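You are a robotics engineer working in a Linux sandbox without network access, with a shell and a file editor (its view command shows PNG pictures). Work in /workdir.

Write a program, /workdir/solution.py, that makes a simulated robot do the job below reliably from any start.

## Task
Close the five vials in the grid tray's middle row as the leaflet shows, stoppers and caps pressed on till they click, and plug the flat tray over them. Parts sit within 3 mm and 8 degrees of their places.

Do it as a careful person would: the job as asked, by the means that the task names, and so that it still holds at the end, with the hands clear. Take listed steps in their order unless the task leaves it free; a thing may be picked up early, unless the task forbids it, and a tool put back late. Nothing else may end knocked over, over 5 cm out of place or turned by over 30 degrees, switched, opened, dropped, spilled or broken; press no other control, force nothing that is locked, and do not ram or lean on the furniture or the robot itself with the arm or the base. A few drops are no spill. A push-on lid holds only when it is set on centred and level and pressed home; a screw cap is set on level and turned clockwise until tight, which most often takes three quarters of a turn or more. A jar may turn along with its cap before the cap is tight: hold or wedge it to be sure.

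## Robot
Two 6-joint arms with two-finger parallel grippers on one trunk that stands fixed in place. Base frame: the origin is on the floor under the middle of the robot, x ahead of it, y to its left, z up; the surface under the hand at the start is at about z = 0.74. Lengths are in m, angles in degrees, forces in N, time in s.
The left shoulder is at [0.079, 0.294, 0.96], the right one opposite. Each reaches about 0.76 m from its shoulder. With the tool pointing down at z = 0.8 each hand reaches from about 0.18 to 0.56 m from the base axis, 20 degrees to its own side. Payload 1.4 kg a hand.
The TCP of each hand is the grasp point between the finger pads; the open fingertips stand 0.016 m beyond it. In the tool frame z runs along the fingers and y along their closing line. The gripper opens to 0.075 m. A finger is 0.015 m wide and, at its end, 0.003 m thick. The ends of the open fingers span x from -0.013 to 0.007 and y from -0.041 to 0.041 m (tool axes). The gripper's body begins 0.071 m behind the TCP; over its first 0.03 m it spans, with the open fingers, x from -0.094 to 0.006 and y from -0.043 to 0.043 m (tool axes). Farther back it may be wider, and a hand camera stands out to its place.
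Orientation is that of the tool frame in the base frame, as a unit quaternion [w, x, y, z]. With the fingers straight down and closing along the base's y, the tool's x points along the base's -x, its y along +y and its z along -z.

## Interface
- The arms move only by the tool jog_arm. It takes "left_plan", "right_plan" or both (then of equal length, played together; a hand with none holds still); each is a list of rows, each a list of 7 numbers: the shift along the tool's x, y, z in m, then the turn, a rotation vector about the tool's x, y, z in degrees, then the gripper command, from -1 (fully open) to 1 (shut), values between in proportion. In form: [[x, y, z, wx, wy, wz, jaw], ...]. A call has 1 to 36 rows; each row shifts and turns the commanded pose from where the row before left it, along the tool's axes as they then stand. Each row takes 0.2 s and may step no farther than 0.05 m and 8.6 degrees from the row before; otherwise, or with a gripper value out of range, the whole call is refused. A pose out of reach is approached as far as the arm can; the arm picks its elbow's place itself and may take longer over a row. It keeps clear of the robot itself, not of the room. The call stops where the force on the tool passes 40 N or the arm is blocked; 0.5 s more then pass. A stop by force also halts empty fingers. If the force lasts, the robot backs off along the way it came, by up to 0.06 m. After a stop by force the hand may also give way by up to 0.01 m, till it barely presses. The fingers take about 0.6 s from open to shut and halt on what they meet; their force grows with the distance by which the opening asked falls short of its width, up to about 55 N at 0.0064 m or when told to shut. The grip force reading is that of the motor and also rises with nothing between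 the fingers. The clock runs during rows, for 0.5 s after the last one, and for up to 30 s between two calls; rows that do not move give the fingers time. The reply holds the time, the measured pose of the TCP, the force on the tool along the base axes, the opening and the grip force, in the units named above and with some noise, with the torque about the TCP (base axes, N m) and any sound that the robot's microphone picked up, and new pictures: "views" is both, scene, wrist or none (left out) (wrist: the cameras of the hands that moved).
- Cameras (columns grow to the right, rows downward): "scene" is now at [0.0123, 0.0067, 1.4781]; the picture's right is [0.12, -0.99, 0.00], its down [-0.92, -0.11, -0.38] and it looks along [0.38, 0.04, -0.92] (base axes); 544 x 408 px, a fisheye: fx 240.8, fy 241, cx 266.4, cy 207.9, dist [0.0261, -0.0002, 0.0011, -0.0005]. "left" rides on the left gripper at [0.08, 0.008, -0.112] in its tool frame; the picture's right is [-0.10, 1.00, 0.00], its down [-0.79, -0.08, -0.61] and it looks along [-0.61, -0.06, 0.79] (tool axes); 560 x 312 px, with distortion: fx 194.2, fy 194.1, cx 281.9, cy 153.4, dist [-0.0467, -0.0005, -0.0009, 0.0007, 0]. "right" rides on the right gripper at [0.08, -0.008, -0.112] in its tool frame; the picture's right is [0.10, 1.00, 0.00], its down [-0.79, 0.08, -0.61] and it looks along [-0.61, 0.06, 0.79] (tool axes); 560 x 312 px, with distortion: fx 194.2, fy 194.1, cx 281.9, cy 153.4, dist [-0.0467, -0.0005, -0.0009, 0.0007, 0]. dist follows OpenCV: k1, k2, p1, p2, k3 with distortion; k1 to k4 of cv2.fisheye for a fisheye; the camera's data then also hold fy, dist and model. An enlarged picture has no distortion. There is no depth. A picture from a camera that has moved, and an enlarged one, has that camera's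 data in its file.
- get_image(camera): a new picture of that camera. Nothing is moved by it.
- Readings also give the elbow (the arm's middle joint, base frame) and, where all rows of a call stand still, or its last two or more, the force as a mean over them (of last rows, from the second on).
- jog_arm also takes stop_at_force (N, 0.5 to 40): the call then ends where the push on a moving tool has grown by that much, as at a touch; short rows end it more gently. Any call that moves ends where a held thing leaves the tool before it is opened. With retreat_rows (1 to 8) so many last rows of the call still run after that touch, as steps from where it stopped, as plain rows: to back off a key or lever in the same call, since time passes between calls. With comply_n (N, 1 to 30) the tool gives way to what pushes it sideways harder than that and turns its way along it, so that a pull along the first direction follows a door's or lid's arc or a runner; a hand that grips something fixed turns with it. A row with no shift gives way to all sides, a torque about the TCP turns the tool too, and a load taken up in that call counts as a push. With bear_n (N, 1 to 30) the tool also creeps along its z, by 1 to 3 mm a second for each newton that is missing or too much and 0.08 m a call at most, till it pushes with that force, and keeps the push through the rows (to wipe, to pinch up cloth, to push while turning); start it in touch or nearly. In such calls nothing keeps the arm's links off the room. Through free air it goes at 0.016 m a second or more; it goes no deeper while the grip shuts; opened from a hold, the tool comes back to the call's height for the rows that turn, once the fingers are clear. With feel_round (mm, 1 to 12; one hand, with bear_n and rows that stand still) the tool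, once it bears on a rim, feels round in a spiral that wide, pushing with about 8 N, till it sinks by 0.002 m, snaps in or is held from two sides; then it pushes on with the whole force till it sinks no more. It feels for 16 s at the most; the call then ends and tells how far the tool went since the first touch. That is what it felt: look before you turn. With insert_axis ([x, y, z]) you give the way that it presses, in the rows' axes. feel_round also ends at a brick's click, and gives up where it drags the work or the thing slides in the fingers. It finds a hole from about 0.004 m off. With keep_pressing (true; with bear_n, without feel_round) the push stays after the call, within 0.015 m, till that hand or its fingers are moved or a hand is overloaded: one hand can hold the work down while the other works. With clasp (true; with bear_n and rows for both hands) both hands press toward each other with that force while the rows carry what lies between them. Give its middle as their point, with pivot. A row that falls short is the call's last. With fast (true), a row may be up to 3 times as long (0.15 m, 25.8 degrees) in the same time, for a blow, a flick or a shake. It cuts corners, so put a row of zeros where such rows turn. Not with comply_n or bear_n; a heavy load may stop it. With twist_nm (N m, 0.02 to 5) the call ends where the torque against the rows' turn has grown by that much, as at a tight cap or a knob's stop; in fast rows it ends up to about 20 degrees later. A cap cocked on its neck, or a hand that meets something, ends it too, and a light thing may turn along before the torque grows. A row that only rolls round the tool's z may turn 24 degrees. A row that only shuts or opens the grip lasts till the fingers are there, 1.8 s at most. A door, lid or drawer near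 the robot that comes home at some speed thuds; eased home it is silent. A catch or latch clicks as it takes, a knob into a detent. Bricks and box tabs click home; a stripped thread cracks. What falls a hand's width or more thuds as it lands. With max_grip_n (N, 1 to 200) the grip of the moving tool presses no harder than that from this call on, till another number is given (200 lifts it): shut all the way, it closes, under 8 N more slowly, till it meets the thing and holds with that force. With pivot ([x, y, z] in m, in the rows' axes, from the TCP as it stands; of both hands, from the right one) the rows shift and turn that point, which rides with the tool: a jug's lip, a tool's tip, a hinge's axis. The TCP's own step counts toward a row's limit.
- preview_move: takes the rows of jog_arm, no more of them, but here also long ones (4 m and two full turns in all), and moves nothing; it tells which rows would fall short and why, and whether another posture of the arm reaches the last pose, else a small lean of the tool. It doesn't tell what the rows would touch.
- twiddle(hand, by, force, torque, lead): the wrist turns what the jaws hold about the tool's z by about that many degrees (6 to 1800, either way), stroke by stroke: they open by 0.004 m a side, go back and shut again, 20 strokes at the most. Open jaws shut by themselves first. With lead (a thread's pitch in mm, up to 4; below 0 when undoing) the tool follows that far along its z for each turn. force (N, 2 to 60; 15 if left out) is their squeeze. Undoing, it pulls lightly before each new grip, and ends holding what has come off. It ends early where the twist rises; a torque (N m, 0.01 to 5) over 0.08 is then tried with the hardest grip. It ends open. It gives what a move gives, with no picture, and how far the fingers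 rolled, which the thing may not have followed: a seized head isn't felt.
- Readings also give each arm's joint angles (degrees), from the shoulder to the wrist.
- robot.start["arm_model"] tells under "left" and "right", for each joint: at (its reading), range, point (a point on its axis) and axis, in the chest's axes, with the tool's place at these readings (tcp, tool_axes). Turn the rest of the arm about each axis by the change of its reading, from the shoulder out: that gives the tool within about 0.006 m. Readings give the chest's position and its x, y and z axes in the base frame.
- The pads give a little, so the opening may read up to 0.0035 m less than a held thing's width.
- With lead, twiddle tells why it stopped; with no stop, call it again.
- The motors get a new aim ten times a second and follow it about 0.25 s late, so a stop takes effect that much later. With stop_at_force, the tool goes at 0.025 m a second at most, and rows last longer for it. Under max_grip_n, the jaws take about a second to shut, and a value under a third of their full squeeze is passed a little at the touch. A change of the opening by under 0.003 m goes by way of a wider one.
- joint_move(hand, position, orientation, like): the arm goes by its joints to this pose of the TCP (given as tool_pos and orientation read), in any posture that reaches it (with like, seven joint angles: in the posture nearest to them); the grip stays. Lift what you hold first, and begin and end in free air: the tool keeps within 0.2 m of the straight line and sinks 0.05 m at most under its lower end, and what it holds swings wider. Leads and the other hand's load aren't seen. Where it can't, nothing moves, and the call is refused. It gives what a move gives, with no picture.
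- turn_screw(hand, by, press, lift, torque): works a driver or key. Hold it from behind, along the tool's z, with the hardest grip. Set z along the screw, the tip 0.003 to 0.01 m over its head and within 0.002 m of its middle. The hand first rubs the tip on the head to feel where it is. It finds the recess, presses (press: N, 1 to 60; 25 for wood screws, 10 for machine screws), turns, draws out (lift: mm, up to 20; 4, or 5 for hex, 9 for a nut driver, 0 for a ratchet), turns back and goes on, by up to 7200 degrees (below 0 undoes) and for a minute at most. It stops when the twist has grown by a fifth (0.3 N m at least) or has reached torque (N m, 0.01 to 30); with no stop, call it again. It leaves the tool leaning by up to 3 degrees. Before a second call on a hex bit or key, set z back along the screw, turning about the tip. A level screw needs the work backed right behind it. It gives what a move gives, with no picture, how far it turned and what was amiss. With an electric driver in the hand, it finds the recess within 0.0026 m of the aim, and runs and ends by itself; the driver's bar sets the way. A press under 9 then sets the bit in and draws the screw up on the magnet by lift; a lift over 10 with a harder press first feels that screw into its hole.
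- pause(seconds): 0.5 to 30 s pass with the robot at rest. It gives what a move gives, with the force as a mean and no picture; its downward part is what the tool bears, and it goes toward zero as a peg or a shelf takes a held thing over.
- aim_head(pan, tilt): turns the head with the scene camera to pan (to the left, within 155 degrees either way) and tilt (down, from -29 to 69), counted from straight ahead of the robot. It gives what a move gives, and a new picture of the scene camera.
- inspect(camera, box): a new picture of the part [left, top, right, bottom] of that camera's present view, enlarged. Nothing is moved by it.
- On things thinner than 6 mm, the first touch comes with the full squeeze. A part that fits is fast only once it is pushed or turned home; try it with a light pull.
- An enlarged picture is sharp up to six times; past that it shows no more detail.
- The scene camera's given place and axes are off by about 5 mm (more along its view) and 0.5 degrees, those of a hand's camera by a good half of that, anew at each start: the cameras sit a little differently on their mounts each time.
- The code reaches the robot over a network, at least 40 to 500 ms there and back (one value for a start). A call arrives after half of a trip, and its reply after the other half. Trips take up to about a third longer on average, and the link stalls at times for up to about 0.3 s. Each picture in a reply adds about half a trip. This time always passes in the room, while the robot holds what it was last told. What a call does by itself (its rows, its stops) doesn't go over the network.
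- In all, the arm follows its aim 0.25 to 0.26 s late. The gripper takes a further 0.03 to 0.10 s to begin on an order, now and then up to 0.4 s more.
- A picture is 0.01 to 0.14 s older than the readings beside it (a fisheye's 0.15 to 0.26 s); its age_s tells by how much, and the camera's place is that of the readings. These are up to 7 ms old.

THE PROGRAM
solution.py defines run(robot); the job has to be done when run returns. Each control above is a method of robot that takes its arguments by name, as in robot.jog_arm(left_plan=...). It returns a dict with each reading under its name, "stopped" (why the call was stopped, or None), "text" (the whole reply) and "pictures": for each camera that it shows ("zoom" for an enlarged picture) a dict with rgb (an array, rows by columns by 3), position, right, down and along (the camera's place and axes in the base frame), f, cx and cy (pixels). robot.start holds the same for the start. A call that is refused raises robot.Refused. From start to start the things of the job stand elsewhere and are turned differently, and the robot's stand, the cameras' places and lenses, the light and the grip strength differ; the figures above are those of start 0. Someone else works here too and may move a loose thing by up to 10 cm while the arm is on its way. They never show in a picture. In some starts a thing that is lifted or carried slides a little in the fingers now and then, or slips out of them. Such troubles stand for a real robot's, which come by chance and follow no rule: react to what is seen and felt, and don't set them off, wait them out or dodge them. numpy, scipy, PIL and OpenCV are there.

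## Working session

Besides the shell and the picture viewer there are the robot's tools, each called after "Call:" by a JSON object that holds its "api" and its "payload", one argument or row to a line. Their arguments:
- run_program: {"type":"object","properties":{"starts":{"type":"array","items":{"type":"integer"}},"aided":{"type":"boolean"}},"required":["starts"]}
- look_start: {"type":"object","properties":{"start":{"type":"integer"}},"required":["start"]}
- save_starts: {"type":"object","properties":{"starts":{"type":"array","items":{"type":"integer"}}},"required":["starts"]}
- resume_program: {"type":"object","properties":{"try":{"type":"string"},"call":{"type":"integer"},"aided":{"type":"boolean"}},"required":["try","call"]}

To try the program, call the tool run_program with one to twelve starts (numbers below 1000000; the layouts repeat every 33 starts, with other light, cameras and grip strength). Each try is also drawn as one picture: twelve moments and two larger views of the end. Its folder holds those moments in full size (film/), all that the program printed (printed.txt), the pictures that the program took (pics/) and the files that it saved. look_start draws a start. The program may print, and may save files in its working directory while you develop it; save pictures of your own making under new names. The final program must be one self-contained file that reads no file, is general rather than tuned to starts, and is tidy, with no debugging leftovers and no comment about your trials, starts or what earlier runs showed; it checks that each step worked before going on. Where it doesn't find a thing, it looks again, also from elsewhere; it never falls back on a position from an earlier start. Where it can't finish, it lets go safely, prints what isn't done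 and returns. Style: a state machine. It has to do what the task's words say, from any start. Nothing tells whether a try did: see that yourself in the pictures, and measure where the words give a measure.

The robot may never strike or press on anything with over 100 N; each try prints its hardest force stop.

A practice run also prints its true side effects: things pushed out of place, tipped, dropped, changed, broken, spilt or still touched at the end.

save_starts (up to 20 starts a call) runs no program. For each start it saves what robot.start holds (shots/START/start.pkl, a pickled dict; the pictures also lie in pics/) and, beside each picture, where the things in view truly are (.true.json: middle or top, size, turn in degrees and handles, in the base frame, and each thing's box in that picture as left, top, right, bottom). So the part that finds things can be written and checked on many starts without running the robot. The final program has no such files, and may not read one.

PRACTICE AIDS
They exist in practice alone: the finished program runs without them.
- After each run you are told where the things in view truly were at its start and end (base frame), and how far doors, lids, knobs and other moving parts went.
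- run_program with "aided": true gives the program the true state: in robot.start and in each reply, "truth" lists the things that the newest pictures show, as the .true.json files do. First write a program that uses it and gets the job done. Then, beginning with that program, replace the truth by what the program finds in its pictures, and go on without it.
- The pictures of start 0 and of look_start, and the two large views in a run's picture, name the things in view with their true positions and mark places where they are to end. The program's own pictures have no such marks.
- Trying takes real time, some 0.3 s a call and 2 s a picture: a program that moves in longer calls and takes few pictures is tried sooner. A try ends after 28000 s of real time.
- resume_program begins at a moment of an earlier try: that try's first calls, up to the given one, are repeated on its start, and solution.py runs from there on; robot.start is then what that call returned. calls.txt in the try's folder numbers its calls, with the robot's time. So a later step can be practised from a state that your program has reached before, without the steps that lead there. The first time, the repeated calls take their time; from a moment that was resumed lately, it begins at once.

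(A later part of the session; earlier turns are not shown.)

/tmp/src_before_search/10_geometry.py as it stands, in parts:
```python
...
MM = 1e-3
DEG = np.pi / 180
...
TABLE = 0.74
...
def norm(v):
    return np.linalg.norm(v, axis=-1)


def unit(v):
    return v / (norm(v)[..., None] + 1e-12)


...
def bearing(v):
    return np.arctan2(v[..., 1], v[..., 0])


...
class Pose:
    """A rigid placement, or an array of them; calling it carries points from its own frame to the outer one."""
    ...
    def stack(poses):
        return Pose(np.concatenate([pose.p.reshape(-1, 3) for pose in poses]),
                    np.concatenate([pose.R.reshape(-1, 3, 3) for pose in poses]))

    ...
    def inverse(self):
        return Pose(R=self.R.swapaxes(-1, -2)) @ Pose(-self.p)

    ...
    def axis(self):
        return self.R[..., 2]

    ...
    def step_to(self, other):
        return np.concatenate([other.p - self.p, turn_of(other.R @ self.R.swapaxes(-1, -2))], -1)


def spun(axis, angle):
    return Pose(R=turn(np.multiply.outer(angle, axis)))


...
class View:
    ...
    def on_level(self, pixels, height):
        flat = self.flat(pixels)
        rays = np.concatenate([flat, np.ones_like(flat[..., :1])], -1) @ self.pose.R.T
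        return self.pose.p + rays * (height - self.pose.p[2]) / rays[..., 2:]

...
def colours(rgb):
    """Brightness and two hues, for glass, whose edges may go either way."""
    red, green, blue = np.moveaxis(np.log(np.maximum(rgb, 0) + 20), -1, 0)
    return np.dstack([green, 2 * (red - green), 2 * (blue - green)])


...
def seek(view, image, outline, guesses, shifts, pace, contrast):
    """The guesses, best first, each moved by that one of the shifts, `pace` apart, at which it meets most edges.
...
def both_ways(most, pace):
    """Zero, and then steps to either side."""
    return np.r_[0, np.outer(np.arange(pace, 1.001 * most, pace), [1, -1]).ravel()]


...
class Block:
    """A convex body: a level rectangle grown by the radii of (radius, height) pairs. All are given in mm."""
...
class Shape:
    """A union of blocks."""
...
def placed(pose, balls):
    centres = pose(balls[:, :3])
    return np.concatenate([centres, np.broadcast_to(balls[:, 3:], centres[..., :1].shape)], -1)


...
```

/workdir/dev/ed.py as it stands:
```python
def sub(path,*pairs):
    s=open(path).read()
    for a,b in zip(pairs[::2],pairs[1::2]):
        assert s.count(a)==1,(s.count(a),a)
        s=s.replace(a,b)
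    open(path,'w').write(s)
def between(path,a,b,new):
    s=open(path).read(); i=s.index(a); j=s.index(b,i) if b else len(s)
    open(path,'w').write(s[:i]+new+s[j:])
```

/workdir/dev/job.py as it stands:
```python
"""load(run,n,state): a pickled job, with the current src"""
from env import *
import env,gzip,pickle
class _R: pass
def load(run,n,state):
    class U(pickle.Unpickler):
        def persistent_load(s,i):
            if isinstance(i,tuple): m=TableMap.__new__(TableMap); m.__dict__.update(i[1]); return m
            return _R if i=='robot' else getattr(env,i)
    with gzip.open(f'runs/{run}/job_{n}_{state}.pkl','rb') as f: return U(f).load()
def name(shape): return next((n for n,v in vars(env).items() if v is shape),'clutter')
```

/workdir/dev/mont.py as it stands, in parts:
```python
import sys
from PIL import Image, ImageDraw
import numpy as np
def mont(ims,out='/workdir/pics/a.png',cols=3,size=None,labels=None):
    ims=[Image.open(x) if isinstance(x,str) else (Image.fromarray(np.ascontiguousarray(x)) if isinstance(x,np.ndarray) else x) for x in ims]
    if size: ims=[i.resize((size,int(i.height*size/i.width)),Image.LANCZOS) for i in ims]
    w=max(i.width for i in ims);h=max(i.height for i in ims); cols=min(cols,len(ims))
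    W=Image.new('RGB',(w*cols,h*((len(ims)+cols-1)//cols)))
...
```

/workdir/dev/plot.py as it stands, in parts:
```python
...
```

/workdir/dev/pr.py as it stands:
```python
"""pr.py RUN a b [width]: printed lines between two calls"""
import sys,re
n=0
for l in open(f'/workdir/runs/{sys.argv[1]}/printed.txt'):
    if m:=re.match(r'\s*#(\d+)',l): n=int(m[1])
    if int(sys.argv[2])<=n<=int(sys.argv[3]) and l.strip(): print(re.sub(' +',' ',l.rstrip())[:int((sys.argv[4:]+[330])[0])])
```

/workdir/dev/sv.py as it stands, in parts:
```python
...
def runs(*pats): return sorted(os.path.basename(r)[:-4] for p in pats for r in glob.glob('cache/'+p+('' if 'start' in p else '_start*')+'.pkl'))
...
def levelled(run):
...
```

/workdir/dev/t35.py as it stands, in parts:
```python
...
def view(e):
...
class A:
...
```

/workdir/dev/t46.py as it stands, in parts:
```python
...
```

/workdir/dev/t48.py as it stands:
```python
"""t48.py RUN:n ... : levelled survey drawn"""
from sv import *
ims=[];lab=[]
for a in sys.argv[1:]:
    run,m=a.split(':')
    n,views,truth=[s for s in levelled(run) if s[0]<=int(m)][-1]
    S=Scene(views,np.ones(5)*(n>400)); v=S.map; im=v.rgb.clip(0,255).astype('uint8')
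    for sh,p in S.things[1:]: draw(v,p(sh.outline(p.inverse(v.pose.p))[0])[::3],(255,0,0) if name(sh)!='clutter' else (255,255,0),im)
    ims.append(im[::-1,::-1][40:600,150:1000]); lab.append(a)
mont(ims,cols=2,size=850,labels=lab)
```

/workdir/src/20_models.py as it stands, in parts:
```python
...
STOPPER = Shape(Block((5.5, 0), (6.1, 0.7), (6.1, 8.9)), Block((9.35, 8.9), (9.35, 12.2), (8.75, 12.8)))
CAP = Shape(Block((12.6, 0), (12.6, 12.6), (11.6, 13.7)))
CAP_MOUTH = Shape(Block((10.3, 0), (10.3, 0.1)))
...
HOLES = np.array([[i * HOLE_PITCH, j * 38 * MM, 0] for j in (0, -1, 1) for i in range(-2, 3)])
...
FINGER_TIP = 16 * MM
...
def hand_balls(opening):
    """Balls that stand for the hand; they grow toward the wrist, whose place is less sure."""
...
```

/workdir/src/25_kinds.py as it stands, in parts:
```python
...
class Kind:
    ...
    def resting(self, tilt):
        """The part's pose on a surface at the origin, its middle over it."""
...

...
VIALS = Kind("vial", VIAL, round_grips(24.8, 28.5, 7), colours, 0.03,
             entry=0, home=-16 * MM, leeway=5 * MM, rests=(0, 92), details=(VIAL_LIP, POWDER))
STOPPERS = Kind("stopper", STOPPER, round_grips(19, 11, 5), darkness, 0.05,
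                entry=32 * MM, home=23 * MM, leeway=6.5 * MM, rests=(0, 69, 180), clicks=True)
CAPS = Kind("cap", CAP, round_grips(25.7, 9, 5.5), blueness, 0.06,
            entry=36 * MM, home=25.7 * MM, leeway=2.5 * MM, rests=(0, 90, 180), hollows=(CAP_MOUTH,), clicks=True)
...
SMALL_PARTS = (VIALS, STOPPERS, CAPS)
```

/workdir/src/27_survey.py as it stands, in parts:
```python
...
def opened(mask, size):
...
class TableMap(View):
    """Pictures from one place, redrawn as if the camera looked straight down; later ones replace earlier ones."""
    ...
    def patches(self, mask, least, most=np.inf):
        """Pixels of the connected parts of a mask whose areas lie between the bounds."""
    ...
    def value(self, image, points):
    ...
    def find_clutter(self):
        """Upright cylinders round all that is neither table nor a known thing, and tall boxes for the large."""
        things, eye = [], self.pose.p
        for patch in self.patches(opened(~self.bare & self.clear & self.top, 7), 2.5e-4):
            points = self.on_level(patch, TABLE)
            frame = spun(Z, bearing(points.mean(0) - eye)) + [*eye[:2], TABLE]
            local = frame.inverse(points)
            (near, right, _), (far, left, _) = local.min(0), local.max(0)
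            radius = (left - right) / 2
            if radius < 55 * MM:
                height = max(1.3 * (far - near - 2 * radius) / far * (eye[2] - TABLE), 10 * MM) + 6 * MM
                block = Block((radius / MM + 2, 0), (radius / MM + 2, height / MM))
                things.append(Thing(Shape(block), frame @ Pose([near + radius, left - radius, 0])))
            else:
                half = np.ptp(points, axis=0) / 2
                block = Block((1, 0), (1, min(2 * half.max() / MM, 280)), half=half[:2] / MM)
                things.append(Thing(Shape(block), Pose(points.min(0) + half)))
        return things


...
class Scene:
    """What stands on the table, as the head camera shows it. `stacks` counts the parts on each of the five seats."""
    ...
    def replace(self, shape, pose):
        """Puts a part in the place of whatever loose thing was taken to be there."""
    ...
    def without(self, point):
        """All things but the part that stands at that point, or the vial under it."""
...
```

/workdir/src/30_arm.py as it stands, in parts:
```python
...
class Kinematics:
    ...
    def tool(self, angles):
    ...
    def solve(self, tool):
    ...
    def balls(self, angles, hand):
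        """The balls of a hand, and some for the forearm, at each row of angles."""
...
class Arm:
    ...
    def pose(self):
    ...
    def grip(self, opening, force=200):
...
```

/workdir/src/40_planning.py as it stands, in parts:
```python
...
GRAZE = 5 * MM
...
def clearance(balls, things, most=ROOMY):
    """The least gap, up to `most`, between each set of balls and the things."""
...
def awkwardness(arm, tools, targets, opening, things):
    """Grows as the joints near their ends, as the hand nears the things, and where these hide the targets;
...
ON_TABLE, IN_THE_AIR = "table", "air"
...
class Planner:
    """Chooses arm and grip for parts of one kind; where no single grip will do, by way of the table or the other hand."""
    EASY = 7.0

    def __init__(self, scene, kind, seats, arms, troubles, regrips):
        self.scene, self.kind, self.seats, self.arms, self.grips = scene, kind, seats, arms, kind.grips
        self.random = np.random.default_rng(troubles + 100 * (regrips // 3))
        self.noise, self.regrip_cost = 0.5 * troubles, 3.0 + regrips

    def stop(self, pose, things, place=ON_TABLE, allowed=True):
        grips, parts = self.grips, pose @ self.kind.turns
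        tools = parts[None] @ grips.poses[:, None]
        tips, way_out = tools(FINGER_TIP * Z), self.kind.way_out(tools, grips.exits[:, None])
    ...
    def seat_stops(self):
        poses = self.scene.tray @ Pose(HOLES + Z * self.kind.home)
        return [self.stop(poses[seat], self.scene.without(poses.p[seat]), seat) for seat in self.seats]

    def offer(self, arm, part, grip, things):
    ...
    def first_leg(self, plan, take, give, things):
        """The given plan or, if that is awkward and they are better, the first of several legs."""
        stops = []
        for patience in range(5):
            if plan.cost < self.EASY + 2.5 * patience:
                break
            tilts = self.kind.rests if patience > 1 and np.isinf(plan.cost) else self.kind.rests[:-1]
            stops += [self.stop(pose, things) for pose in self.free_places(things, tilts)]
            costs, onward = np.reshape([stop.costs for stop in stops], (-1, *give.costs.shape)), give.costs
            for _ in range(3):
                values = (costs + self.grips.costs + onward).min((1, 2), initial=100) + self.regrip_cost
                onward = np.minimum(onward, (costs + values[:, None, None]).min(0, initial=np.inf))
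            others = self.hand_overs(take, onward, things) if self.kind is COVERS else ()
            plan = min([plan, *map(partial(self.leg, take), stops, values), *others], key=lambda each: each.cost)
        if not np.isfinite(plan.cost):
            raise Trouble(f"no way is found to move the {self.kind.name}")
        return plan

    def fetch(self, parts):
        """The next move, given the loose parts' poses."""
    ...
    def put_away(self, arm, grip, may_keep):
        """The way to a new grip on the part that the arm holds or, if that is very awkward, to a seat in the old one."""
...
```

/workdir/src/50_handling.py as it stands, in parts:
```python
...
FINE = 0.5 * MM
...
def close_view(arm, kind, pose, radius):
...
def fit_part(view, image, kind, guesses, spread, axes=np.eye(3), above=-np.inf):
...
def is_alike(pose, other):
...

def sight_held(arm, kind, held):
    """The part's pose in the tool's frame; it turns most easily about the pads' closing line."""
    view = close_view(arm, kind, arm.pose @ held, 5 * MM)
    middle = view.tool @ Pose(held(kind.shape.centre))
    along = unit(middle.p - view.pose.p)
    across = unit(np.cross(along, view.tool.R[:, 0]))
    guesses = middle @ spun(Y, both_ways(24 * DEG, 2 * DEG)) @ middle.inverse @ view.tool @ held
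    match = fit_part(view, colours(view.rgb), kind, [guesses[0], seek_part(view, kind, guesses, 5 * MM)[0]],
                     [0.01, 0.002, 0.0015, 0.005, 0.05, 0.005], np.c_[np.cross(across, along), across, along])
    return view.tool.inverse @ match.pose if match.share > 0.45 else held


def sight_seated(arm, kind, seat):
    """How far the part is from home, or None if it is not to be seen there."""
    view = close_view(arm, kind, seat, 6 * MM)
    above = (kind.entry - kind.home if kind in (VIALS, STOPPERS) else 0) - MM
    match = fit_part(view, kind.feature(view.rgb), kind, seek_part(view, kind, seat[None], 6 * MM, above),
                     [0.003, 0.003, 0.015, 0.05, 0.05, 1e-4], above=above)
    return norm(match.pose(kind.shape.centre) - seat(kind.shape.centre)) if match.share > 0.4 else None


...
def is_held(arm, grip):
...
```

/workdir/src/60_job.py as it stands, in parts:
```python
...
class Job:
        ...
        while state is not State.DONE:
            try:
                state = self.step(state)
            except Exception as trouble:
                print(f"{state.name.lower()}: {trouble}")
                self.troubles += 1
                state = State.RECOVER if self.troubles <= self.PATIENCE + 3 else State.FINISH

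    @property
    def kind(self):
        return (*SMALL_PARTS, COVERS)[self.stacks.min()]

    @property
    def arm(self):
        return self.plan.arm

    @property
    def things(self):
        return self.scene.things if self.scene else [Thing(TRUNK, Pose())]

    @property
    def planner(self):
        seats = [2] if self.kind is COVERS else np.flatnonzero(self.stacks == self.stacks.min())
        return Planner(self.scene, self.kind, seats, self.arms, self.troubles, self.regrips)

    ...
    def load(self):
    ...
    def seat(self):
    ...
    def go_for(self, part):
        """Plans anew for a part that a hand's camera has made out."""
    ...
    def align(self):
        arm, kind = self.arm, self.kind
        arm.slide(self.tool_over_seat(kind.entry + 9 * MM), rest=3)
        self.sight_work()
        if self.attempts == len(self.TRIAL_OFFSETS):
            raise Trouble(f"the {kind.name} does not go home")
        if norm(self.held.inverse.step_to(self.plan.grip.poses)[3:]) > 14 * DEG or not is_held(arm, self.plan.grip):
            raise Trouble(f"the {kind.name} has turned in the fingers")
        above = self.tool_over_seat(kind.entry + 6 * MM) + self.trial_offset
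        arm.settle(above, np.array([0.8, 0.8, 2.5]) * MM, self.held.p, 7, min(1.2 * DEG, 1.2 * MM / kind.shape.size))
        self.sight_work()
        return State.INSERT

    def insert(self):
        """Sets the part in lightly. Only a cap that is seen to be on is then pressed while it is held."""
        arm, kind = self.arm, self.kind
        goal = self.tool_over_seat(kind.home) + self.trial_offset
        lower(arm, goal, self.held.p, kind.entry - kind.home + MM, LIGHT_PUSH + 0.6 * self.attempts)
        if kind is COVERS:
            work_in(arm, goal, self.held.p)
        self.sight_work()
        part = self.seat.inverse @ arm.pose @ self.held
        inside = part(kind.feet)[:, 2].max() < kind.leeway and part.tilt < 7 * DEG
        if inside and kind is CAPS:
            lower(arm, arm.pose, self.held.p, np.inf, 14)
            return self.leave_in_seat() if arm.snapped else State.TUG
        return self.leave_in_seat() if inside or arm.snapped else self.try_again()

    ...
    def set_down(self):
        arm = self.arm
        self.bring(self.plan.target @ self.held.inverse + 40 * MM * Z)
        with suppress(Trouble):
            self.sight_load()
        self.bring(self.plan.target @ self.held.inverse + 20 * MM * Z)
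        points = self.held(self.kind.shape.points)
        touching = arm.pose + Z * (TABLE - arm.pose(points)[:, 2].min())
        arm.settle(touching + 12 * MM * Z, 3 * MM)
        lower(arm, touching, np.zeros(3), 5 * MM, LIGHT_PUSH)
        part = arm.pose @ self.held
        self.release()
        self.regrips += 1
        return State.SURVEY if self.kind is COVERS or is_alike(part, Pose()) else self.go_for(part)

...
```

```bash
cd /workdir/dev; export OMP_NUM_THREADS=1 OPENBLAS_NUM_THREADS=1; cat > t57.py <<'E'
"""variants of sight_held; errors by slant"""
from t35 import *
def var(depth=.0015,roll=.05,seeks='fc',side=.0005,least=.45,top=1):
    def f(arm,kind,held):
        v=arm.v
        middle=v.tool@Pose(held(kind.shape.centre)*[1,0,1]); along=unit(middle.p-v.pose.p); y=v.tool.R[:,1]; up=unit(np.cross(y,along))
        guesses=middle@spun(Y,np.arctan2(held.axis[0],held.axis[2])+both_ways(24*DEG,2*DEG))@Pose(-kind.shape.centre)
        image=colours(v.rgb); shifts=np.outer(both_ways(7*MM,FINE/2),up)
        st=[p for s in seeks for p in seek(v,{'f':kind.feature(v.rgb),'c':image}[s],kind.outline,guesses,shifts,FINE/(2 if s=='c' else 1),kind.contrast)[:top]]
        m=fit_part(v,image,kind,[guesses[0]]+st,[.01,side,depth,.005,roll,.005],np.c_[up,y,np.cross(up,y)])
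        f.share=m.share
        return v.tool.inverse@m.pose if m.share>least else held
    return f
def test(K,f,verbose=0,label='',step=1):
    E=[];bad={}
    for c in CC[K.name][::step]:
        H=[e for e in c if e['d']['fn']=='sight_held'][:10]; h=Pose(*H[0]['d']['tool']).inverse@Pose(*H[0]['d']['guess'])
        for i,e in enumerate(H):
            a=A(view(e)); h=f(a,K,h); p=a.pose@h
            if e['true'] is None or i<2: continue
            err=(p(K.shape.centre)-e['true'])@spun(Z,bearing(p.p-a.v.pose.p)).R*1e3
            if norm(err)<15: E.append([*err,p.tilt/DEG-e['tilt'],180-h.tilt/DEG,getattr(f,'share',0)])
            if verbose and 15>norm(err)>verbose: bad[e['run'][-2:]+':%d'%H[0]['d']['n']]=(e['d']['n'],np.round(E[-1],1).tolist())
    E=np.array(E); print(label)
    for lo,hi in ((0,33),(33,44),(44,53),(53,63),(63,100)):
        x=E[(E[:,4]>lo)&(E[:,4]<=hi)]
        if len(x): print('  ',lo,len(x),'mean',x[:,:4].mean(0).round(1),'sd',x[:,:4].std(0).round(2),'max',abs(x[:,:4]).max(0).round(1),'share %.2f min %.2f'%(x[:,5].mean(),x[:,5].min()),flush=True)
    if bad: print('  ',bad)
CC={K.name:pickle.load(open(f'/tmp/carry_{K.name}.pkl','rb')) for K in SMALL_PARTS}
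if __name__=='__main__':
    test(CAPS,var(),2.8,'fc')
    test(CAPS,var(seeks='c'),2.8,'c')
E
time python3 t57.py
```

```text
fc
   0 86 mean [-0.1  0.1 -0.2  0.1] sd [0.51 0.59 0.36 0.65] max [1.3 1.3 1.1 1.8] share 0.99 min 0.94
   33 113 mean [ 0.   0.2 -0.2  0.2] sd [0.49 0.55 0.33 0.64] max [1.2 1.4 1.  2.5] share 0.94 min 0.75
   44 44 mean [ 0.5  0.2 -0.2  0. ] sd [0.77 0.53 0.32 0.61] max [2.4 1.3 1.1 2.2] share 0.87 min 0.68
   53 20 mean [-2.   0.3 -0.   0.4] sd [1.61 0.45 0.48 1.81] max [5.7 1.  0.9 5. ] share 0.90 min 0.69
   63 21 mean [-2.5  0.2 -0.4 -0.1] sd [1.08 0.62 1.36 2.19] max [4.2 1.2 5.7 7.9] share 0.72 min 0.48
   {'36:1007': (1051, [-3.0, 0.9, -0.1, 0.4, 58.1, 0.9]), '36:1228': (1258, [-2.1, -0.0, -2.0, -3.6, 63.5, 0.9]), '36:1426': (1434, [-2.7, -0.6, -0.6, 0.8, 63.9, 0.9]), '48:895': (920, [-2.9, -0.0, -0.7, -0.6, 61.3, 0.9]), '48:1078': (1086, [-3.0, -0.3, -0.1, -0.9, 69.2, 0.7]), '48:1261': (1347, [-3.9, 1.0, 0.5, -0.3, 66.0, 0.8])}
c
   0 86 mean [-0.1  0.1 -0.2  0.1] sd [0.51 0.59 0.36 0.64] max [1.3 1.3 1.1 1.8] share 0.99 min 0.94
   33 113 mean [ 0.   0.2 -0.2  0.2] sd [0.49 0.55 0.33 0.64] max [1.2 1.4 1.  2.5] share 0.94 min 0.75
   44 44 mean [ 0.5  0.2 -0.2  0. ] sd [0.78 0.53 0.32 0.6 ] max [2.4 1.3 1.1 2.2] share 0.87 min 0.68
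   53 20 mean [-2.3  0.4  0.  -0.3] sd [1.54 0.38 0.73 3.49] max [5.4 1.  1.6 9.5] share 0.85 min 0.64
   63 21 mean [-2.4  0.1 -1.  -0.4] sd [1.23 0.67 2.57 2.47] max [ 4.2  1.2 10.8  7.9] share 0.73 min 0.48
   {'36:1007': (1071, [-3.0, 0.6, -0.7, -3.7, 62.6, 0.7]), '36:1228': (1258, [-2.1, -0.0, -2.0, -3.6, 63.5, 0.9]), '36:1426': (1460, [-1.8, -0.4, -10.8, -5.6, 65.4, 0.6]), '48:895': (920, [-3.0, -0.0, -0.7, -0.6, 61.3, 0.9]), '48:1078': (1086, [-3.0, -0.3, -0.1, -0.9, 69.2, 0.7]), '48:1261': (1347, [-3.9, 1.0, 0.5, -0.3, 66.0, 0.8]), '48:1506': (1554, [-2.4, 0.6, 1.6, -9.5, 60.8, 0.6])}
real	1m24.378s
user	1m18.090s
sys	0m5.688s
```

```bash
cd /workdir/dev; export OMP_NUM_THREADS=1 OPENBLAS_NUM_THREADS=1; cat > t58.py <<'E'
from t57 import *
from dataclasses import replace
for prof in ([(12.3,0),(12.6,.3),(12.6,12.8),(11.4,14.0)],[(12.1,0),(12.6,.5),(12.6,13.0),(11.6,14.0)],[(12.6,0),(12.6,12.4),(11.0,14.0)]):
    test(replace(CAPS,shape=Shape(Block(*prof))),var(seeks='f'),0,str(prof))
test(STOPPERS,var(seeks='f'),2.2,'stop f')
test(VIALS,var(seeks='f'),2.8,'vial f')
E
time python3 t58.py
```

```text
[(12.3, 0), (12.6, 0.3), (12.6, 12.8), (11.4, 14.0)]
   0 85 mean [-0.5  0.  -0.1  0.2] sd [0.5  0.6  0.44 0.65] max [1.6 1.3 2.3 2.3] share 0.99 min 0.59
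   33 111 mean [-0.4  0.2 -0.2 -0. ] sd [0.5  0.55 0.35 0.61] max [1.6 1.4 1.  3.1] share 0.95 min 0.67
   44 46 mean [ 0.   0.2 -0.2  0.1] sd [0.73 0.51 0.33 0.76] max [1.8 1.2 1.1 1.7] share 0.87 min 0.73
   53 24 mean [ 0.   0.5  0.1 -0.5] sd [1.02 0.47 0.45 1.48] max [3.  1.1 1.  3.9] share 0.92 min 0.72
   63 18 mean [-0.5  0.   0.3 -0.3] sd [0.7  0.53 0.52 1.66] max [1.7 1.  1.5 3.8] share 0.74 min 0.55
[(12.1, 0), (12.6, 0.5), (12.6, 13.0), (11.6, 14.0)]
   0 84 mean [-0.6  0.  -0.1  0.2] sd [0.52 0.6  0.38 0.63] max [1.8 1.3 1.1 1.9] share 1.00 min 0.96
   33 112 mean [-0.6  0.2 -0.2  0.1] sd [0.59 0.55 0.47 0.64] max [2.3 1.4 2.8 3.1] share 0.95 min 0.78
   44 46 mean [-0.3  0.2 -0.2  0.2] sd [0.74 0.51 0.34 0.84] max [1.9 1.2 1.  1.9] share 0.88 min 0.75
   53 23 mean [-0.1  0.4  0.1 -0.3] sd [1.16 0.51 0.45 1.34] max [3.  1.1 1.2 3.9] share 0.92 min 0.55
   63 19 mean [-0.2  0.1  0.4 -1.7] sd [0.85 0.55 0.75 2.77] max [1.6 1.1 1.6 6.9] share 0.75 min 0.60
[(12.6, 0), (12.6, 12.4), (11.0, 14.0)]
   0 84 mean [-0.3  0.   0.1  0.2] sd [0.53 0.6  0.38 0.67] max [1.6 1.3 0.9 1.8] share 0.95 min 0.82
   33 111 mean [-0.   0.2 -0.1 -0. ] sd [0.56 0.55 0.34 0.67] max [1.2 1.4 0.9 3.6] share 0.89 min 0.65
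   44 48 mean [ 0.5  0.2 -0.2  0.1] sd [0.85 0.53 0.53 1.34] max [2.6 1.3 3.1 7.8] share 0.84 min 0.49
   53 22 mean [-0.3  0.4  0.1 -0.8] sd [1.06 0.5  0.99 2.36] max [2.3 1.1 3.9 9.3] share 0.90 min 0.66
   63 19 mean [-1.2  0.1  0.3 -1.2] sd [0.74 0.55 0.74 2.91] max [2.3 1.1 1.7 7.6] share 0.74 min 0.55
stop f
   0 87 mean [ 0.1  0.2 -0.4 -0.8] sd [0.53 0.59 0.52 0.84] max [1.4 1.5 1.8 3.6] share 0.95 min 0.85
   33 141 mean [ 0.2  0.3 -0.3 -0.7] sd [0.64 0.66 0.47 0.61] max [2.4 1.7 1.6 3.1] share 0.95 min 0.79
   44 56 mean [ 0.2  0.1 -0.2 -0.4] sd [0.89 0.51 0.4  0.81] max [2.1 1.1 1.1 3.8] share 0.95 min 0.67
   53 2 mean [-0.4 -0.7  0.2  0.4] sd [0.03 0.23 0.17 0.07] max [0.5 1.  0.4 0.4] share 0.96 min 0.96
   {'t1:370': (415, [1.2, 1.5, -1.1, -0.3, 34.2, 0.9]), '46:481': (488, [1.3, -1.7, -0.6, -0.8, 39.7, 1.0]), '66:647': (686, [2.1, -0.1, -1.1, -0.4, 47.4, 1.0]), '67:490': (531, [2.4, 0.5, -0.7, -1.3, 38.5, 0.8])}
vial f
   0 115 mean [-0.4  0.1  0.1  0. ] sd [0.74 0.56 0.43 0.52] max [2.4 1.6 1.1 1.2] share 0.71 min 0.54
   33 79 mean [-0.6  0.1  0.1  0.2] sd [0.81 0.46 0.35 0.48] max [2.  1.2 1.8 1.1] share 0.74 min 0.59
   44 74 mean [-0.4  0.1  0.1  0. ] sd [0.84 0.46 0.26 0.88] max [2.2 1.5 0.7 3.9] share 0.74 min 0.55
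   53 2 mean [-1.3  0.6 -1.9 -0.8] sd [0.25 0.83 1.46 0.17] max [1.6 1.4 3.3 0.9] share 0.70 min 0.59
   {'43:513': (536, [-1.6, 1.4, -3.3, -0.6, 55.8, 0.6])}
real	2m25.810s
user	2m18.111s
sys	0m7.514s
```

```bash
cd /workdir/dev; export OMP_NUM_THREADS=1 OPENBLAS_NUM_THREADS=1; python3 - <<'E'
from ed import *
sub('/workdir/src/20_models.py','CAP = Shape(Block((12.6, 0), (12.6, 12.6), (11.6, 13.7)))','CAP = Shape(Block((12.35, 0), (12.65, 0.3), (12.65, 12.8), (11.45, 14)))')
between('/workdir/src/50_handling.py','def sight_held(arm','def sight_seated','''def sight_held(arm, kind, held):
    """The part's pose in the tool's frame: midway between the pads, it can only slide along them and turn on them."""
    view = close_view(arm, kind, arm.pose @ held, 5 * MM)
    middle, closing = view.tool @ Pose(held(kind.shape.centre) * [1, 0, 1]), view.tool.R[:, 1]
    up = unit(np.cross(closing, middle.p - view.pose.p))
    slants = np.arctan2(held.axis[0], held.axis[2]) + both_ways(24 * DEG, 2 * DEG)
    guesses = middle @ spun(Y, slants) @ Pose(-kind.shape.centre)
    found = seek(view, kind.feature(view.rgb), kind.outline, guesses, np.outer(both_ways(7 * MM, FINE / 2), up),
                 FINE, kind.contrast)
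    match = fit_part(view, colours(view.rgb), kind, [guesses[0], found[0]], [0.01, FINE, 1.5 * MM, 0.005, 0.05, 0.005],
                     np.c_[up, closing, np.cross(up, closing)])
    return view.tool.inverse @ match.pose if match.share > 0.45 else held


''')
E
python3 pr.py 035_start67 1030 1174 260 | grep -E "plan|seen|cover \[|lower" | grep -v "^#" | cut -c1-250; python3 t46.py 035; python3 t50.py cover 035_start67:1040; python3 t48.py 035_start67:1040 035_start67:1130
```

```text
 seen [0, 0, 0, 1] tray [565.6 -21.3 768. ] 90.2
 seen [0, 0, 0, 1] tray [565.9 -21.5 768. ] 90.2
 seen [0, 0, 0, 1] tray [565.8 -20.7 768. ] 90.2
 seen [0, 0, 0, 1] tray [565.5 -21.3 768. ] 90.2
 seen [0, 0, 0, 1] tray [566.3 -21.5 768. ] 90.2
 seen [0, 0, 0, 1] tray [566.1 -20.7 768. ] 90.2
 seen [0, 0, 0, 1] tray [565.5 -21.4 768. ] 90.2
 seen [0, 0, 0, 1] tray [566.2 -21.5 768. ] 90.2
 plan left seat 2 cost 8.7 part [377.8 49.8 742.8] tilt 64 slant 90 [ 89. -32. 60.7] [-55. 52. -15. 36. 22. 44.] [-57. 87. -36. -51. 59. 92.]
 #1137 cover [-1.1 -0.8 2.3] [-0. 1.5 -0.4] tilt 65.8 0.93 123 [-2.9 1. 2.2] 66 -0.5
 #1148 cover [ 4.2 1.4 -0.2] [ 0. 0. -1.7] tilt 1.4 0.86 302 [-3.4 3. -0.2] 1 -0.3
 #1150 cover [4.4 3.2 1.1] [ 0.3 -0.6 -1.3] tilt 0.9 0.96 329 [-5.1 2.6 1.6] 1 0.3
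 #1156 cover [3.9 2.4 0.4] [ 0.2 -0.4 -1.4] tilt 0.5 0.94 326 [-4.5 2.1 2.3] 0 -0.4
 lower P(-0.9 0.8 9.5|4) P(-0.9 -0.2 9.4|6) turn 0.5 w 15.5
 lower P(-0.3 -0.2 7.2|0) P(-0.2 -0.4 7.2|-1) P(0.2 0.1 7.1|5) P(-0.5 -0.5 6.4|5) P(-0.1 -0.3 6.1|7) turn 0.7 w 15.5
 lower P(-0.2 0.1 -0.5|4) P(-0.3 0.2 -0.9|8) turn 0.3 w 15.5
 #1168 cover [3.9 2. 1.5] [ 0.3 -0.8 -0.9] tilt 0.4 0.95 329 [-4. 2.5 0.5] 1 -0.1
 #1174 cover [-1.7 -0.4 1.3] [-0.1 0.5 -0. ] tilt 0.5 0.93 367 [-5.6 2.2 2.5] 0 -0.1
035_start67:1040 [378.7  49.8 744. ] tray [565.9 -21.2 768. ]
   left 0.0165 tip [430.6 146.5 785.2] pitch 55 head -70 slack 24 lifted 24 table 4.8 clutter -9.1
   left 0.0165 tip [428.6 146.5 788.7] pitch 55 head -70 slack 24 lifted 24 table 8.3 clutter -9.8
   left 0.0165 tip [430.5 146.6 785.3] pitch 47 head -62 slack 22 lifted 22 clutter -11.4
   left 0.0165 tip [429.7 145.5 786.7] pitch 72 head -83 slack 4 lifted 4 table -1.3 clutter -11.8
   right 0.0165 tip [421.  -52.6 782.2] pitch 57 head 65 slack 2 lifted 2 table -1.3 clutter -13.1
   right 0.0165 tip [420.3 -51.1 783.4] pitch 49 head 57 slack 20 lifted 22 clutter -13.7
   right 0.0165 tip [420.7 -40.4 783.8] pitch 65 head 71 slack 18 lifted 18 clutter -13.8
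   right 0.0165 tip [420.4 -51.  783.3] pitch 42 head 47 slack 25 lifted 27 clutter -13.9
```

View /workdir/pics/a.png

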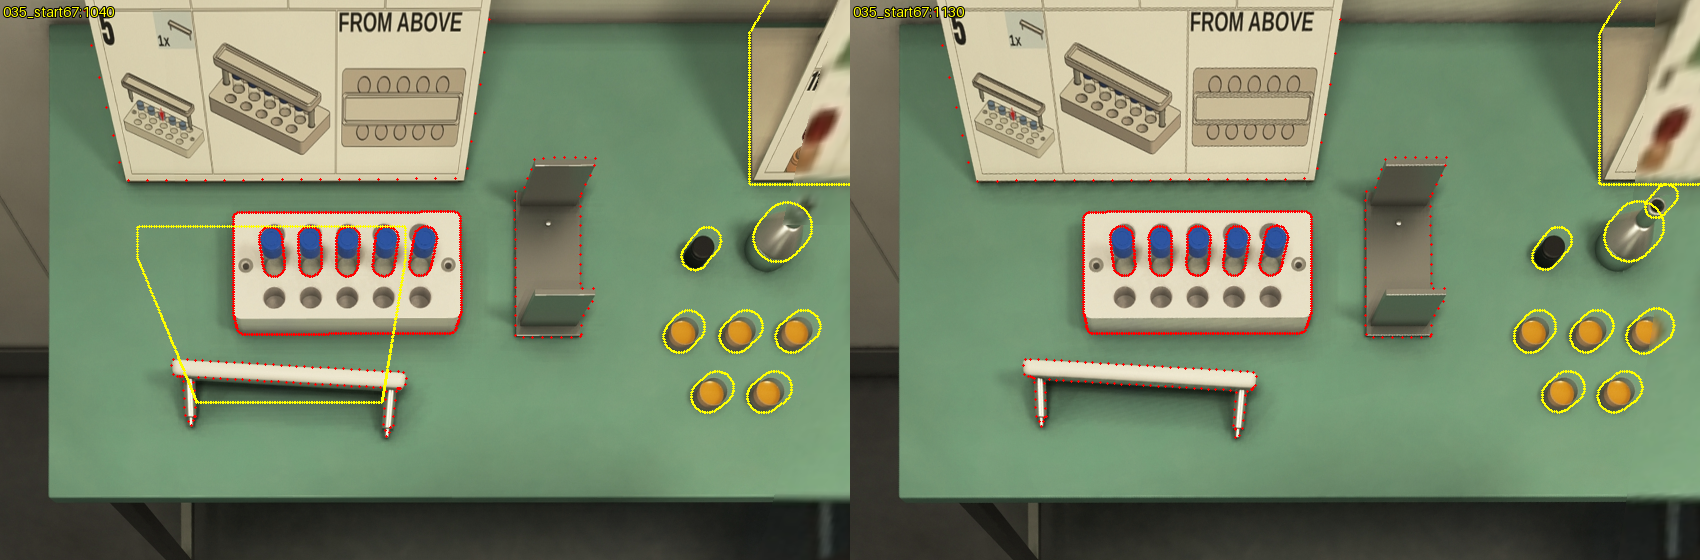

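```bash
cd /workdir/dev; export OMP_NUM_THREADS=1 OPENBLAS_NUM_THREADS=1; cat > t59.py <<'E'
"""colour of clutter patches in the last surveys"""
from sv import *
import env
R=[]; old=TableMap.find_clutter
def fc(self):
    for patch in self.patches(opened(~self.bare & self.clear & self.top, 7), 2.5e-4):
        p=self.on_level(patch,TABLE); at=tuple(patch.T[::-1])
        R.append((cur,*(p.mean(0)[:2]*1e3).round(),*(np.ptp(p,axis=0)[:2]*1e3).round(),*[round(float(np.median(a[at])),2) for a in (self.red,self.blue,self.light)]))
    return []
TableMap.find_clutter=fc
for run in runs('035','032','031'):
    V=list(levelled(run))
    for n,views,truth in [v for v in V[1:] if v[0]>900][-9:][::2]+V[-1:]:
        cur=run[-2:]+':%d'%n
        try: Scene(views,np.ones(5))
        except Trouble: pass
pickle.dump(R,open('/tmp/cl.p','wb'))
print(len(R))
for r in R:
    if r[5]<.15 and abs(r[6])<.4: print(*r,end=' | ')
print('\nleft of -300:')
for r in R:
    if r[2]>-280 and r[5]>=.15: print(*r,end=' | ')
E
time python3 t59.py
```

```text
785
34:983 762.0 -317.0 14.0 26.0 0.04 -0.0 -0.93 | 34:1071 662.0 -597.0 19.0 20.0 0.13 0.02 -0.26 | 40:958 499.0 -574.0 85.0 9.0 0.02 0.01 -0.85 | 40:1009 500.0 -574.0 86.0 9.0 0.02 0.0 -0.85 | 49:1201 716.0 -591.0 23.0 16.0 0.14 0.03 -0.25 | 21:947 468.0 -578.0 36.0 7.0 0.02 0.01 -0.82 | 26:914 500.0 -571.0 88.0 9.0 0.01 -0.0 -0.84 | 30:1011 500.0 -579.0 91.0 10.0 0.02 0.01 -0.81 | 67:997 659.0 -589.0 23.0 17.0 0.13 0.04 -0.19 | 67:997 759.0 -312.0 14.0 24.0 0.04 -0.0 -0.93 | 67:1044 432.0 49.0 25.0 230.0 0.02 0.0 -0.94 | 67:1058 432.0 50.0 25.0 230.0 0.02 0.0 -0.93 | 79:941 552.0 -525.0 85.0 9.0 0.03 0.01 -0.83 | 82:1009 716.0 -598.0 23.0 17.0 0.13 0.03 -0.26 | 
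left of -300:
33:917 343.0 -79.0 34.0 26.0 0.24 0.05 -0.08 | 33:979 343.0 -80.0 34.0 27.0 0.24 0.05 -0.08 | 33:1002 344.0 -80.0 34.0 26.0 0.25 0.05 -0.08 | 
real	3m43.259s
user	3m44.043s
sys	0m2.825s
```

```bash
cd /workdir/dev; export OMP_NUM_THREADS=1 OPENBLAS_NUM_THREADS=1; python3 - <<'E'
from ed import *
sub('/workdir/src/27_survey.py','''round all that is neither table nor a known thing, and tall boxes for the large."""
        things, eye = [], self.pose.p
        for patch in self.patches(opened(~self.bare & self.clear & self.top, 7), 2.5e-4):
            points = self.on_level(patch, TABLE)
''','''round all that is not table, shadow or a known thing, and tall boxes for the large."""
        things, eye, tint = [], self.pose.p, np.hypot(self.red, self.blue)
        for patch in self.patches(opened(~self.bare & self.clear & self.top, 7), 2.5e-4):
            points = self.on_level(patch, TABLE)
            if np.percentile(self.value(tint, points), 70) < 0.1:
                continue
''')
E
cat t11.py | head -40; cat smoke.py
```

```text
"""offline planner: t11.py s|c|cu RUNS  (s: all small parts from the first survey; c: the cover; u: put upside down)"""
from env import *
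import time,pickle
from multiprocessing import Pool
class R: pass
def surveys(L):
    return [[View(L[i][2]['pictures']['scene'])]+[View(r['pictures']['zoom']) for n,k,r in L[i+1:i+7]] for i in range(len(L)) if L[i][0]=='aim_head' and L[i+1][0]=='inspect' and i<20]
def gname(g): return {165:'rim',540:'width'}[round(g.widths*1e4)]
def one(run):
    L=load_log('runs/'+run.split('/')[-1]); R.start=L[0][2]; o=[]
    S=Scene(surveys(L)[0],np.zeros(5)); A=[Arm(R,h) for h in ('left','right')]
    o.append(f'{run.split("/")[-1]} tray {S.tray.p[:2]*1e3}')
    for kind in SMALL_PARTS:
        seats=list(range(5)); out=[]; t0=time.time(); n=0
        while seats and 's' in sys.argv[1] and n<4:
            p=Planner(S,kind,seats,A,0,n).fetch(S.loose(kind))
            out.append(f'{p.arm.side[0]}{p.place}:{p.cost:.1f}/{180-p.grip.poses.tilt/DEG:.0f}')
            S.things=S.without(p.part.p)
            if p.place==ON_TABLE: S.things.append(Thing(kind.shape,p.target)); n+=1
            else:
                seats.remove(p.place); n=0
                if kind is VIALS: S.things.append(Thing(CLOSED_VIAL,S.tray@Pose(HOLES[p.place])))
        S.things=[t for t in S.things if t.shape is not kind.shape]
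        if out: o.append(' '.join(['   ',kind.name,*out,str(round(time.time()-t0,1))]))
    if 'c' in sys.argv[1]:
        S.things=[t for t in S.things if t.shape is not CLOSED_VIAL]+[Thing(CLOSED_VIAL,S.tray@Pose(h)) for h in HOLES[:5]]; p=NO_PLAN
        for i in range(4):
            t0=time.time(); P=Planner(S,COVERS,[2],A,0,i)
            try: p=P.take_over(p.arm,p.grip) if p.place==IN_THE_AIR else P.fetch(S.loose(COVERS))
            except Trouble: o.append('    NONE'); break
            S.things=S.without(p.part.p); a=p.arm; a.read=a.reading(a.model.solve(p.part@p.grip.poses+Z*.02))
            try: route=len(find_route(a,p.target@p.grip.poses+Z*.05*(p.place!=IN_THE_AIR),S.things,np.r_[hand_balls(p.grip.widths),placed(p.grip.poses.inverse,COVER.balls)],.022))
            except Trouble as t: route=t
            q=lambda t:' '.join(str(int(x)) for x in p.arm.model.solve(t@p.grip.poses)/DEG)
            o.append(f'    {p.arm.side[0]} {p.cost:.1f} {p.part.tilt/DEG:.0f}->{p.target.tilt/DEG:.0f} {p.place} {gname(p.grip)} {p.grip.poses(Z*.012)[0]*1e3:.0f} [{q(p.part)}] [{q(p.target)}] {time.time()-t0:.0f}s {route}')
            if p.place==2: break
            if p.place==ON_TABLE: S.things+=[Thing(COVER,p.target)]
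            a.read=a.reading(a.model.solve(p.target@p.grip.poses))
    return '\n'.join(o)
if __name__=='__main__':
"""replays a logged run's replies into the built solution till the calls differ"""
import runpy,sys,os,tempfile,numpy as np
sys.path.insert(0,'/workdir/dev')
from base import load_log
L=load_log('/workdir/runs/'+(sys.argv[1] if len(sys.argv)>1 else '016_start4')); N=int(sys.argv[2]) if len(sys.argv)>2 else 60
os.chdir(tempfile.mkdtemp())
class Stop(BaseException): pass
class R:
    start=L[0][2]; i=0
    class Refused(Exception): pass
    def __getattr__(s,n):
        def f(**k):
            s.i+=1
            while s.i<len(L) and L[s.i][0]!=n: s.i+=1
            if s.i>=min(N,len(L)): raise Stop
            r=dict(L[s.i][2]); r['pictures']={c:{**p,'rgb':p['rgb']} for c,p in r['pictures'].items()}; return r
        return f
g=runpy.run_path('/workdir/solution.py')
try: g['run'](R())
except Stop: print('smoke ok')
G=g['run'].__globals__
if '_load' in G:
    import glob; j=G['_load'](sorted(glob.glob('job_*'),key=os.path.getmtime)[-1]); print(j.arms[0].give(np.zeros(3),np.array([0,0,-1.5]))*1e3, os.popen('du -sh .').read())
```

```bash
cd /workdir/dev; export OMP_NUM_THREADS=1 OPENBLAS_NUM_THREADS=1; cat > t60.py <<'E'
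from job import *
out=[]
for run in sorted(os.path.basename(r) for p in ('031','032','035') for r in glob.glob(f'runs/{p}_*')):
  for n in sorted(int(f.split('job_')[1].split('_')[0]) for f in glob.glob(f'runs/{run}/job_*_align.pkl')):
    if run!='035_start48' and n%3: continue
    j=load(run,n,'align'); things=j.scene.without(j.plan.target.p)
    tools=Pose.stack([j.plan.target@j.plan.grip.poses,j.plan.target@j.held.inverse])
    a=awkwardness(j.arm,tools,tools(FINGER_TIP*Z),j.arm.opening,things)
    b=j.arm.model.balls(j.arm.model.solve(tools),hand_balls(j.arm.opening)); g=clearance(b,things)*1e3
    out.append(a[1]-a[0])
    if a[1]>a[0]+3: print(run[-2:],n,j.kind.name,a,g,name(min(things,key=lambda t:clearance(b,[t])[1]).shape),(180-tools[1].tilt/DEG).round(),end=' | ')
print(len(out))
E
time python3 t60.py
```

```text
t1 636 stopper [0.7 8.8] [12.5 11.8] CLOSED_VIAL 40.0 | 33 1206 cover [0.4 8.6] [15.4 12.5] CLOSED_VIAL 50.0 | 34 504 stopper [0.6 8.5] [12.5 13.2] CLOSED_VIAL 40.0 | 34 627 stopper [0.6 8.8] [12. 11.] CLOSED_VIAL 42.0 | 36 1374 cap [0.7 inf] [13.5 13.2] CLOSED_VIAL 82.0 | 36 1611 cover [0.9 8.9] [14.5 15. ] CLOSED_VIAL 60.0 | 42 996 cap [0.4 9.1] [15.6  8.4] CLOSED_VIAL 58.0 | 42 1185 cover [0.5 8.7] [12.4 11.2] CLOSED_VIAL 46.0 | 22 243 vial [ 2.7 18.2] [ 4.1 -0.1] TRAY 36.0 | 23 630 stopper [0.6 8.7] [12.  10.9] CLOSED_VIAL 43.0 | 30 906 cap [0.4 8.6] [14.4 11.5] CLOSED_VIAL 40.0 | 30 924 cap [0.4 8.6] [14.4 11.9] CLOSED_VIAL 39.0 | 45 990 cover [0.4 8.8] [15.2 11.3] CLOSED_VIAL 57.0 | 48 918 cap [0.8 inf] [10.  -6.8] STAND 60.0 | 48 936 cap [0.8 inf] [10.  -7.4] STAND 61.0 | 48 949 cap [0.8 inf] [10.  -7.3] STAND 61.0 | 48 965 cap [0.8 inf] [10.  -7.3] STAND 61.0 | 48 982 cap [0.8 inf] [10.  -7.3] STAND 61.0 | 48 1001 cap [0.8 inf] [10.  -7.3] STAND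 61.0 | 48 1016 cap [0.8 inf] [10.  -7.4] STAND 61.0 | 48 1035 cap [0.8 inf] [10.  -7.4] STAND 61.0 | 48 1103 cap [0.7 inf] [14.6 11.3] STAND 74.0 | 48 1128 cap [0.7 inf] [14.6  9.3] STAND 79.0 | 48 1141 cap [0.7 inf] [14.6  9.1] STAND 79.0 | 48 1153 cap [0.7 inf] [14.6  9.1] STAND 79.0 | 48 1163 cap [0.7 inf] [14.6  9.2] STAND 79.0 | 48 1175 cap [0.7 inf] [14.6  8.9] STAND 79.0 | 48 1186 cap [0.7 inf] [14.6  9.2] STAND 79.0 | 48 1200 cap [0.7 inf] [14.6  9.2] STAND 80.0 | 48 1296 cap [1.5 inf] [ 7.1 -8.5] STAND 60.0 | 48 1321 cap [1.5 inf] [ 7.1 -8.4] STAND 62.0 | 48 1349 cap [1.5 inf] [ 7.1 -8.1] STAND 62.0 | 48 1368 cap [1.5 inf] [ 7.1 -8.2] STAND 60.0 | 48 1391 cap [1.5 inf] [ 7.1 -8. ] STAND 62.0 | 48 1410 cap [1.5 inf] [ 7.1 -7.9] STAND 63.0 | 48 1433 cap [1.5 inf] [ 7.1 -5. ] STAND 60.0 | 48 1457 cap [1.5 inf] [ 7.1 -8.6] STAND 62.0 | 48 1641 cap [0.7 inf] [14.6 13. ] CLOSED_VIAL 75.0 | 48 1672 cap [0.7 inf] [14.6 12.4] STAND 77.0 | 48 1739 cap [0.7 inf] [14.6 14.7] CLOSED_VIAL 86.0 | 275
real	0m7.588s
user	0m6.633s
sys	0m0.229s
```

```bash
cd /workdir/dev; export OMP_NUM_THREADS=1 OPENBLAS_NUM_THREADS=1; python3 - <<'E'
from ed import *
sub('/workdir/src/40_planning.py','''        poses = self.scene.tray @ Pose(HOLES + Z * self.kind.home)
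        return [self.stop(poses[seat], self.scene.without(poses.p[seat]), seat) for seat in self.seats]
''','''        """A hand that is nearly level guides a small part badly into its seat."""
        poses = self.scene.tray @ Pose(HOLES + Z * self.kind.home)
        level = (self.kind in SMALL_PARTS) & (self.grips.poses.axis[:, 2] > -0.6)
        stops = [self.stop(poses[seat], self.scene.without(poses.p[seat]), seat) for seat in self.seats]
        return [stop._replace(costs=stop.costs + 10 * level) for stop in stops]
''','''            tilts = self.kind.rests if patience > 1 and np.isinf(plan.cost) else self.kind.rests[:-1]
''','''            tilts = self.kind.rests if patience > 1 and np.isinf(plan.cost) else self.kind.rests[:-1]
            if patience and self.kind in SMALL_PARTS:
                tilts += (self.LEAN,)
''','''    EASY = 7.0
''','''    EASY = 7.0
    LEAN = 18                 # a small part that is put down at this tilt comes to stand upright
''')
sub('/workdir/src/60_job.py','''    @property
    def load(self):''','''    @property
    def grip_will_do(self):
        """Whether the part sits in the fingers much as planned, so that the hand has room at the seat."""
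        hand = placed(self.plan.target @ self.held.inverse[None], hand_balls(self.arm.opening))
        return (is_held(self.arm, self.plan.grip) and norm(self.held.inverse.step_to(self.plan.grip.poses)[3:]) < 14 * DEG
                and clearance(hand, self.scene.without(self.plan.target.p))[0] > -GRAZE)

    @property
    def load(self):''','''        if norm(self.held.inverse.step_to(self.plan.grip.poses)[3:]) > 14 * DEG or not is_held(arm, self.plan.grip):
''','''        if not self.grip_will_do:
''','part.tilt < 7 * DEG','part.tilt < 10 * DEG','is_alike(part, Pose()) else self.go_for(part)','is_alike(self.plan.target, Pose()) else self.go_for(part)')
E
cat > t61.py <<'E'
"""put_away at all slants, and lying parts"""
from job import *
import time
for run,n,st in (('035_start75',906,'choose'),('035_start48',1049,'choose')):
    n=min(k for f in glob.glob(f'runs/{run}/job_*_{st}.pkl') if (k:=int(f.split('job_')[1].split('_')[0]))>=n-5); j=load(run,n,st); h0=j.held; c=h0(CAP.centre); print(run,n,'slant',180-h0.tilt/DEG)
    for d in (0,-10,10,25,40,80,120,-80,-120):
        j.held=Pose(c)@spun(Y,-d*DEG)@Pose(-c)@h0; t=time.time()
        try: p=j.planner.put_away(j.arm,j.true_grip,True); print('  %.0f: %s %.1f tilt %.0f %.0fs'%(180-j.held.tilt/DEG,p.place,p.cost,p.target.tilt/DEG,time.time()-t),end=';')
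        except Trouble: print(d,'NONE')
    print()
    for tilt,yaw in [(90,y) for y in range(0,360,60)]+[(180,0)]:
        part=spun(Z,yaw*DEG)@CAPS.resting(tilt)+[.4,.15,TABLE]; o=[]; t=time.time()
        for j.regrips in range(5):
            p=j.planner.fetch([part]); o.append('%s%.0f/%.0f>%.0f'%(p.arm.side[0],p.cost,180-p.grip.poses.tilt/DEG,p.target.tilt/DEG))
            if p.place!=ON_TABLE: break
            part=Pose([*p.target.p[:2],TABLE]) if is_alike(p.target,Pose()) else p.target
        print('  ',tilt,yaw,*o,'%.0fs'%(time.time()-t))
E
python3 t61.py
```

```text
035_start75 906 slant 10.667598101056456
  11: table 3.5 tilt 18 6s;  21: table 3.7 tilt 18 6s;  1: table 3.5 tilt 18 6s;  14: table 3.5 tilt 18 6s;  29: table 3.9 tilt 18 6s;  69: table 9.7 tilt 90 6s;  109: table 9.3 tilt 90 3s;  91: table 8.9 tilt 90 3s;  131: table 9.2 tilt 90 3s;
   90 0 r6/40>0 0s
   90 60 l11/70>18 r0/25>0 7s
   90 120 l9/65>18 r0/25>0 8s
   90 180 l7/45>0 4s
   90 240 l9/50>0 4s
   90 300 r6/40>0 0sTraceback (most recent call last):
  File "/workdir/dev/t61.py", line 14, in <module>
    p=j.planner.fetch([part]); o.append('%s%.0f/%.0f>%.0f'%(p.arm.side[0],p.cost,180-p.grip.poses.tilt/DEG,p.target.tilt/DEG))
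  File "/workdir/src/40_planning.py", line 217, in fetch
    return self.first_leg(plans[part][seat], takes[part], gives[seat], self.scene.without(parts[part].p))
           ~~~~~~~~~~~~~~^^^^^^^^^^^^^^^^^^^^^^^^^^^^^^^^^^^^^^^^^^^^^^^^^^^^^^^^^^^^^^^^^^^^^^^^^^^^^^^^
  File "/workdir/src/40_planning.py", line 207, in first_leg
    raise Trouble(f"no way is found to move the {self.kind.name}")
env.Trouble: no way is found to move the cap
```

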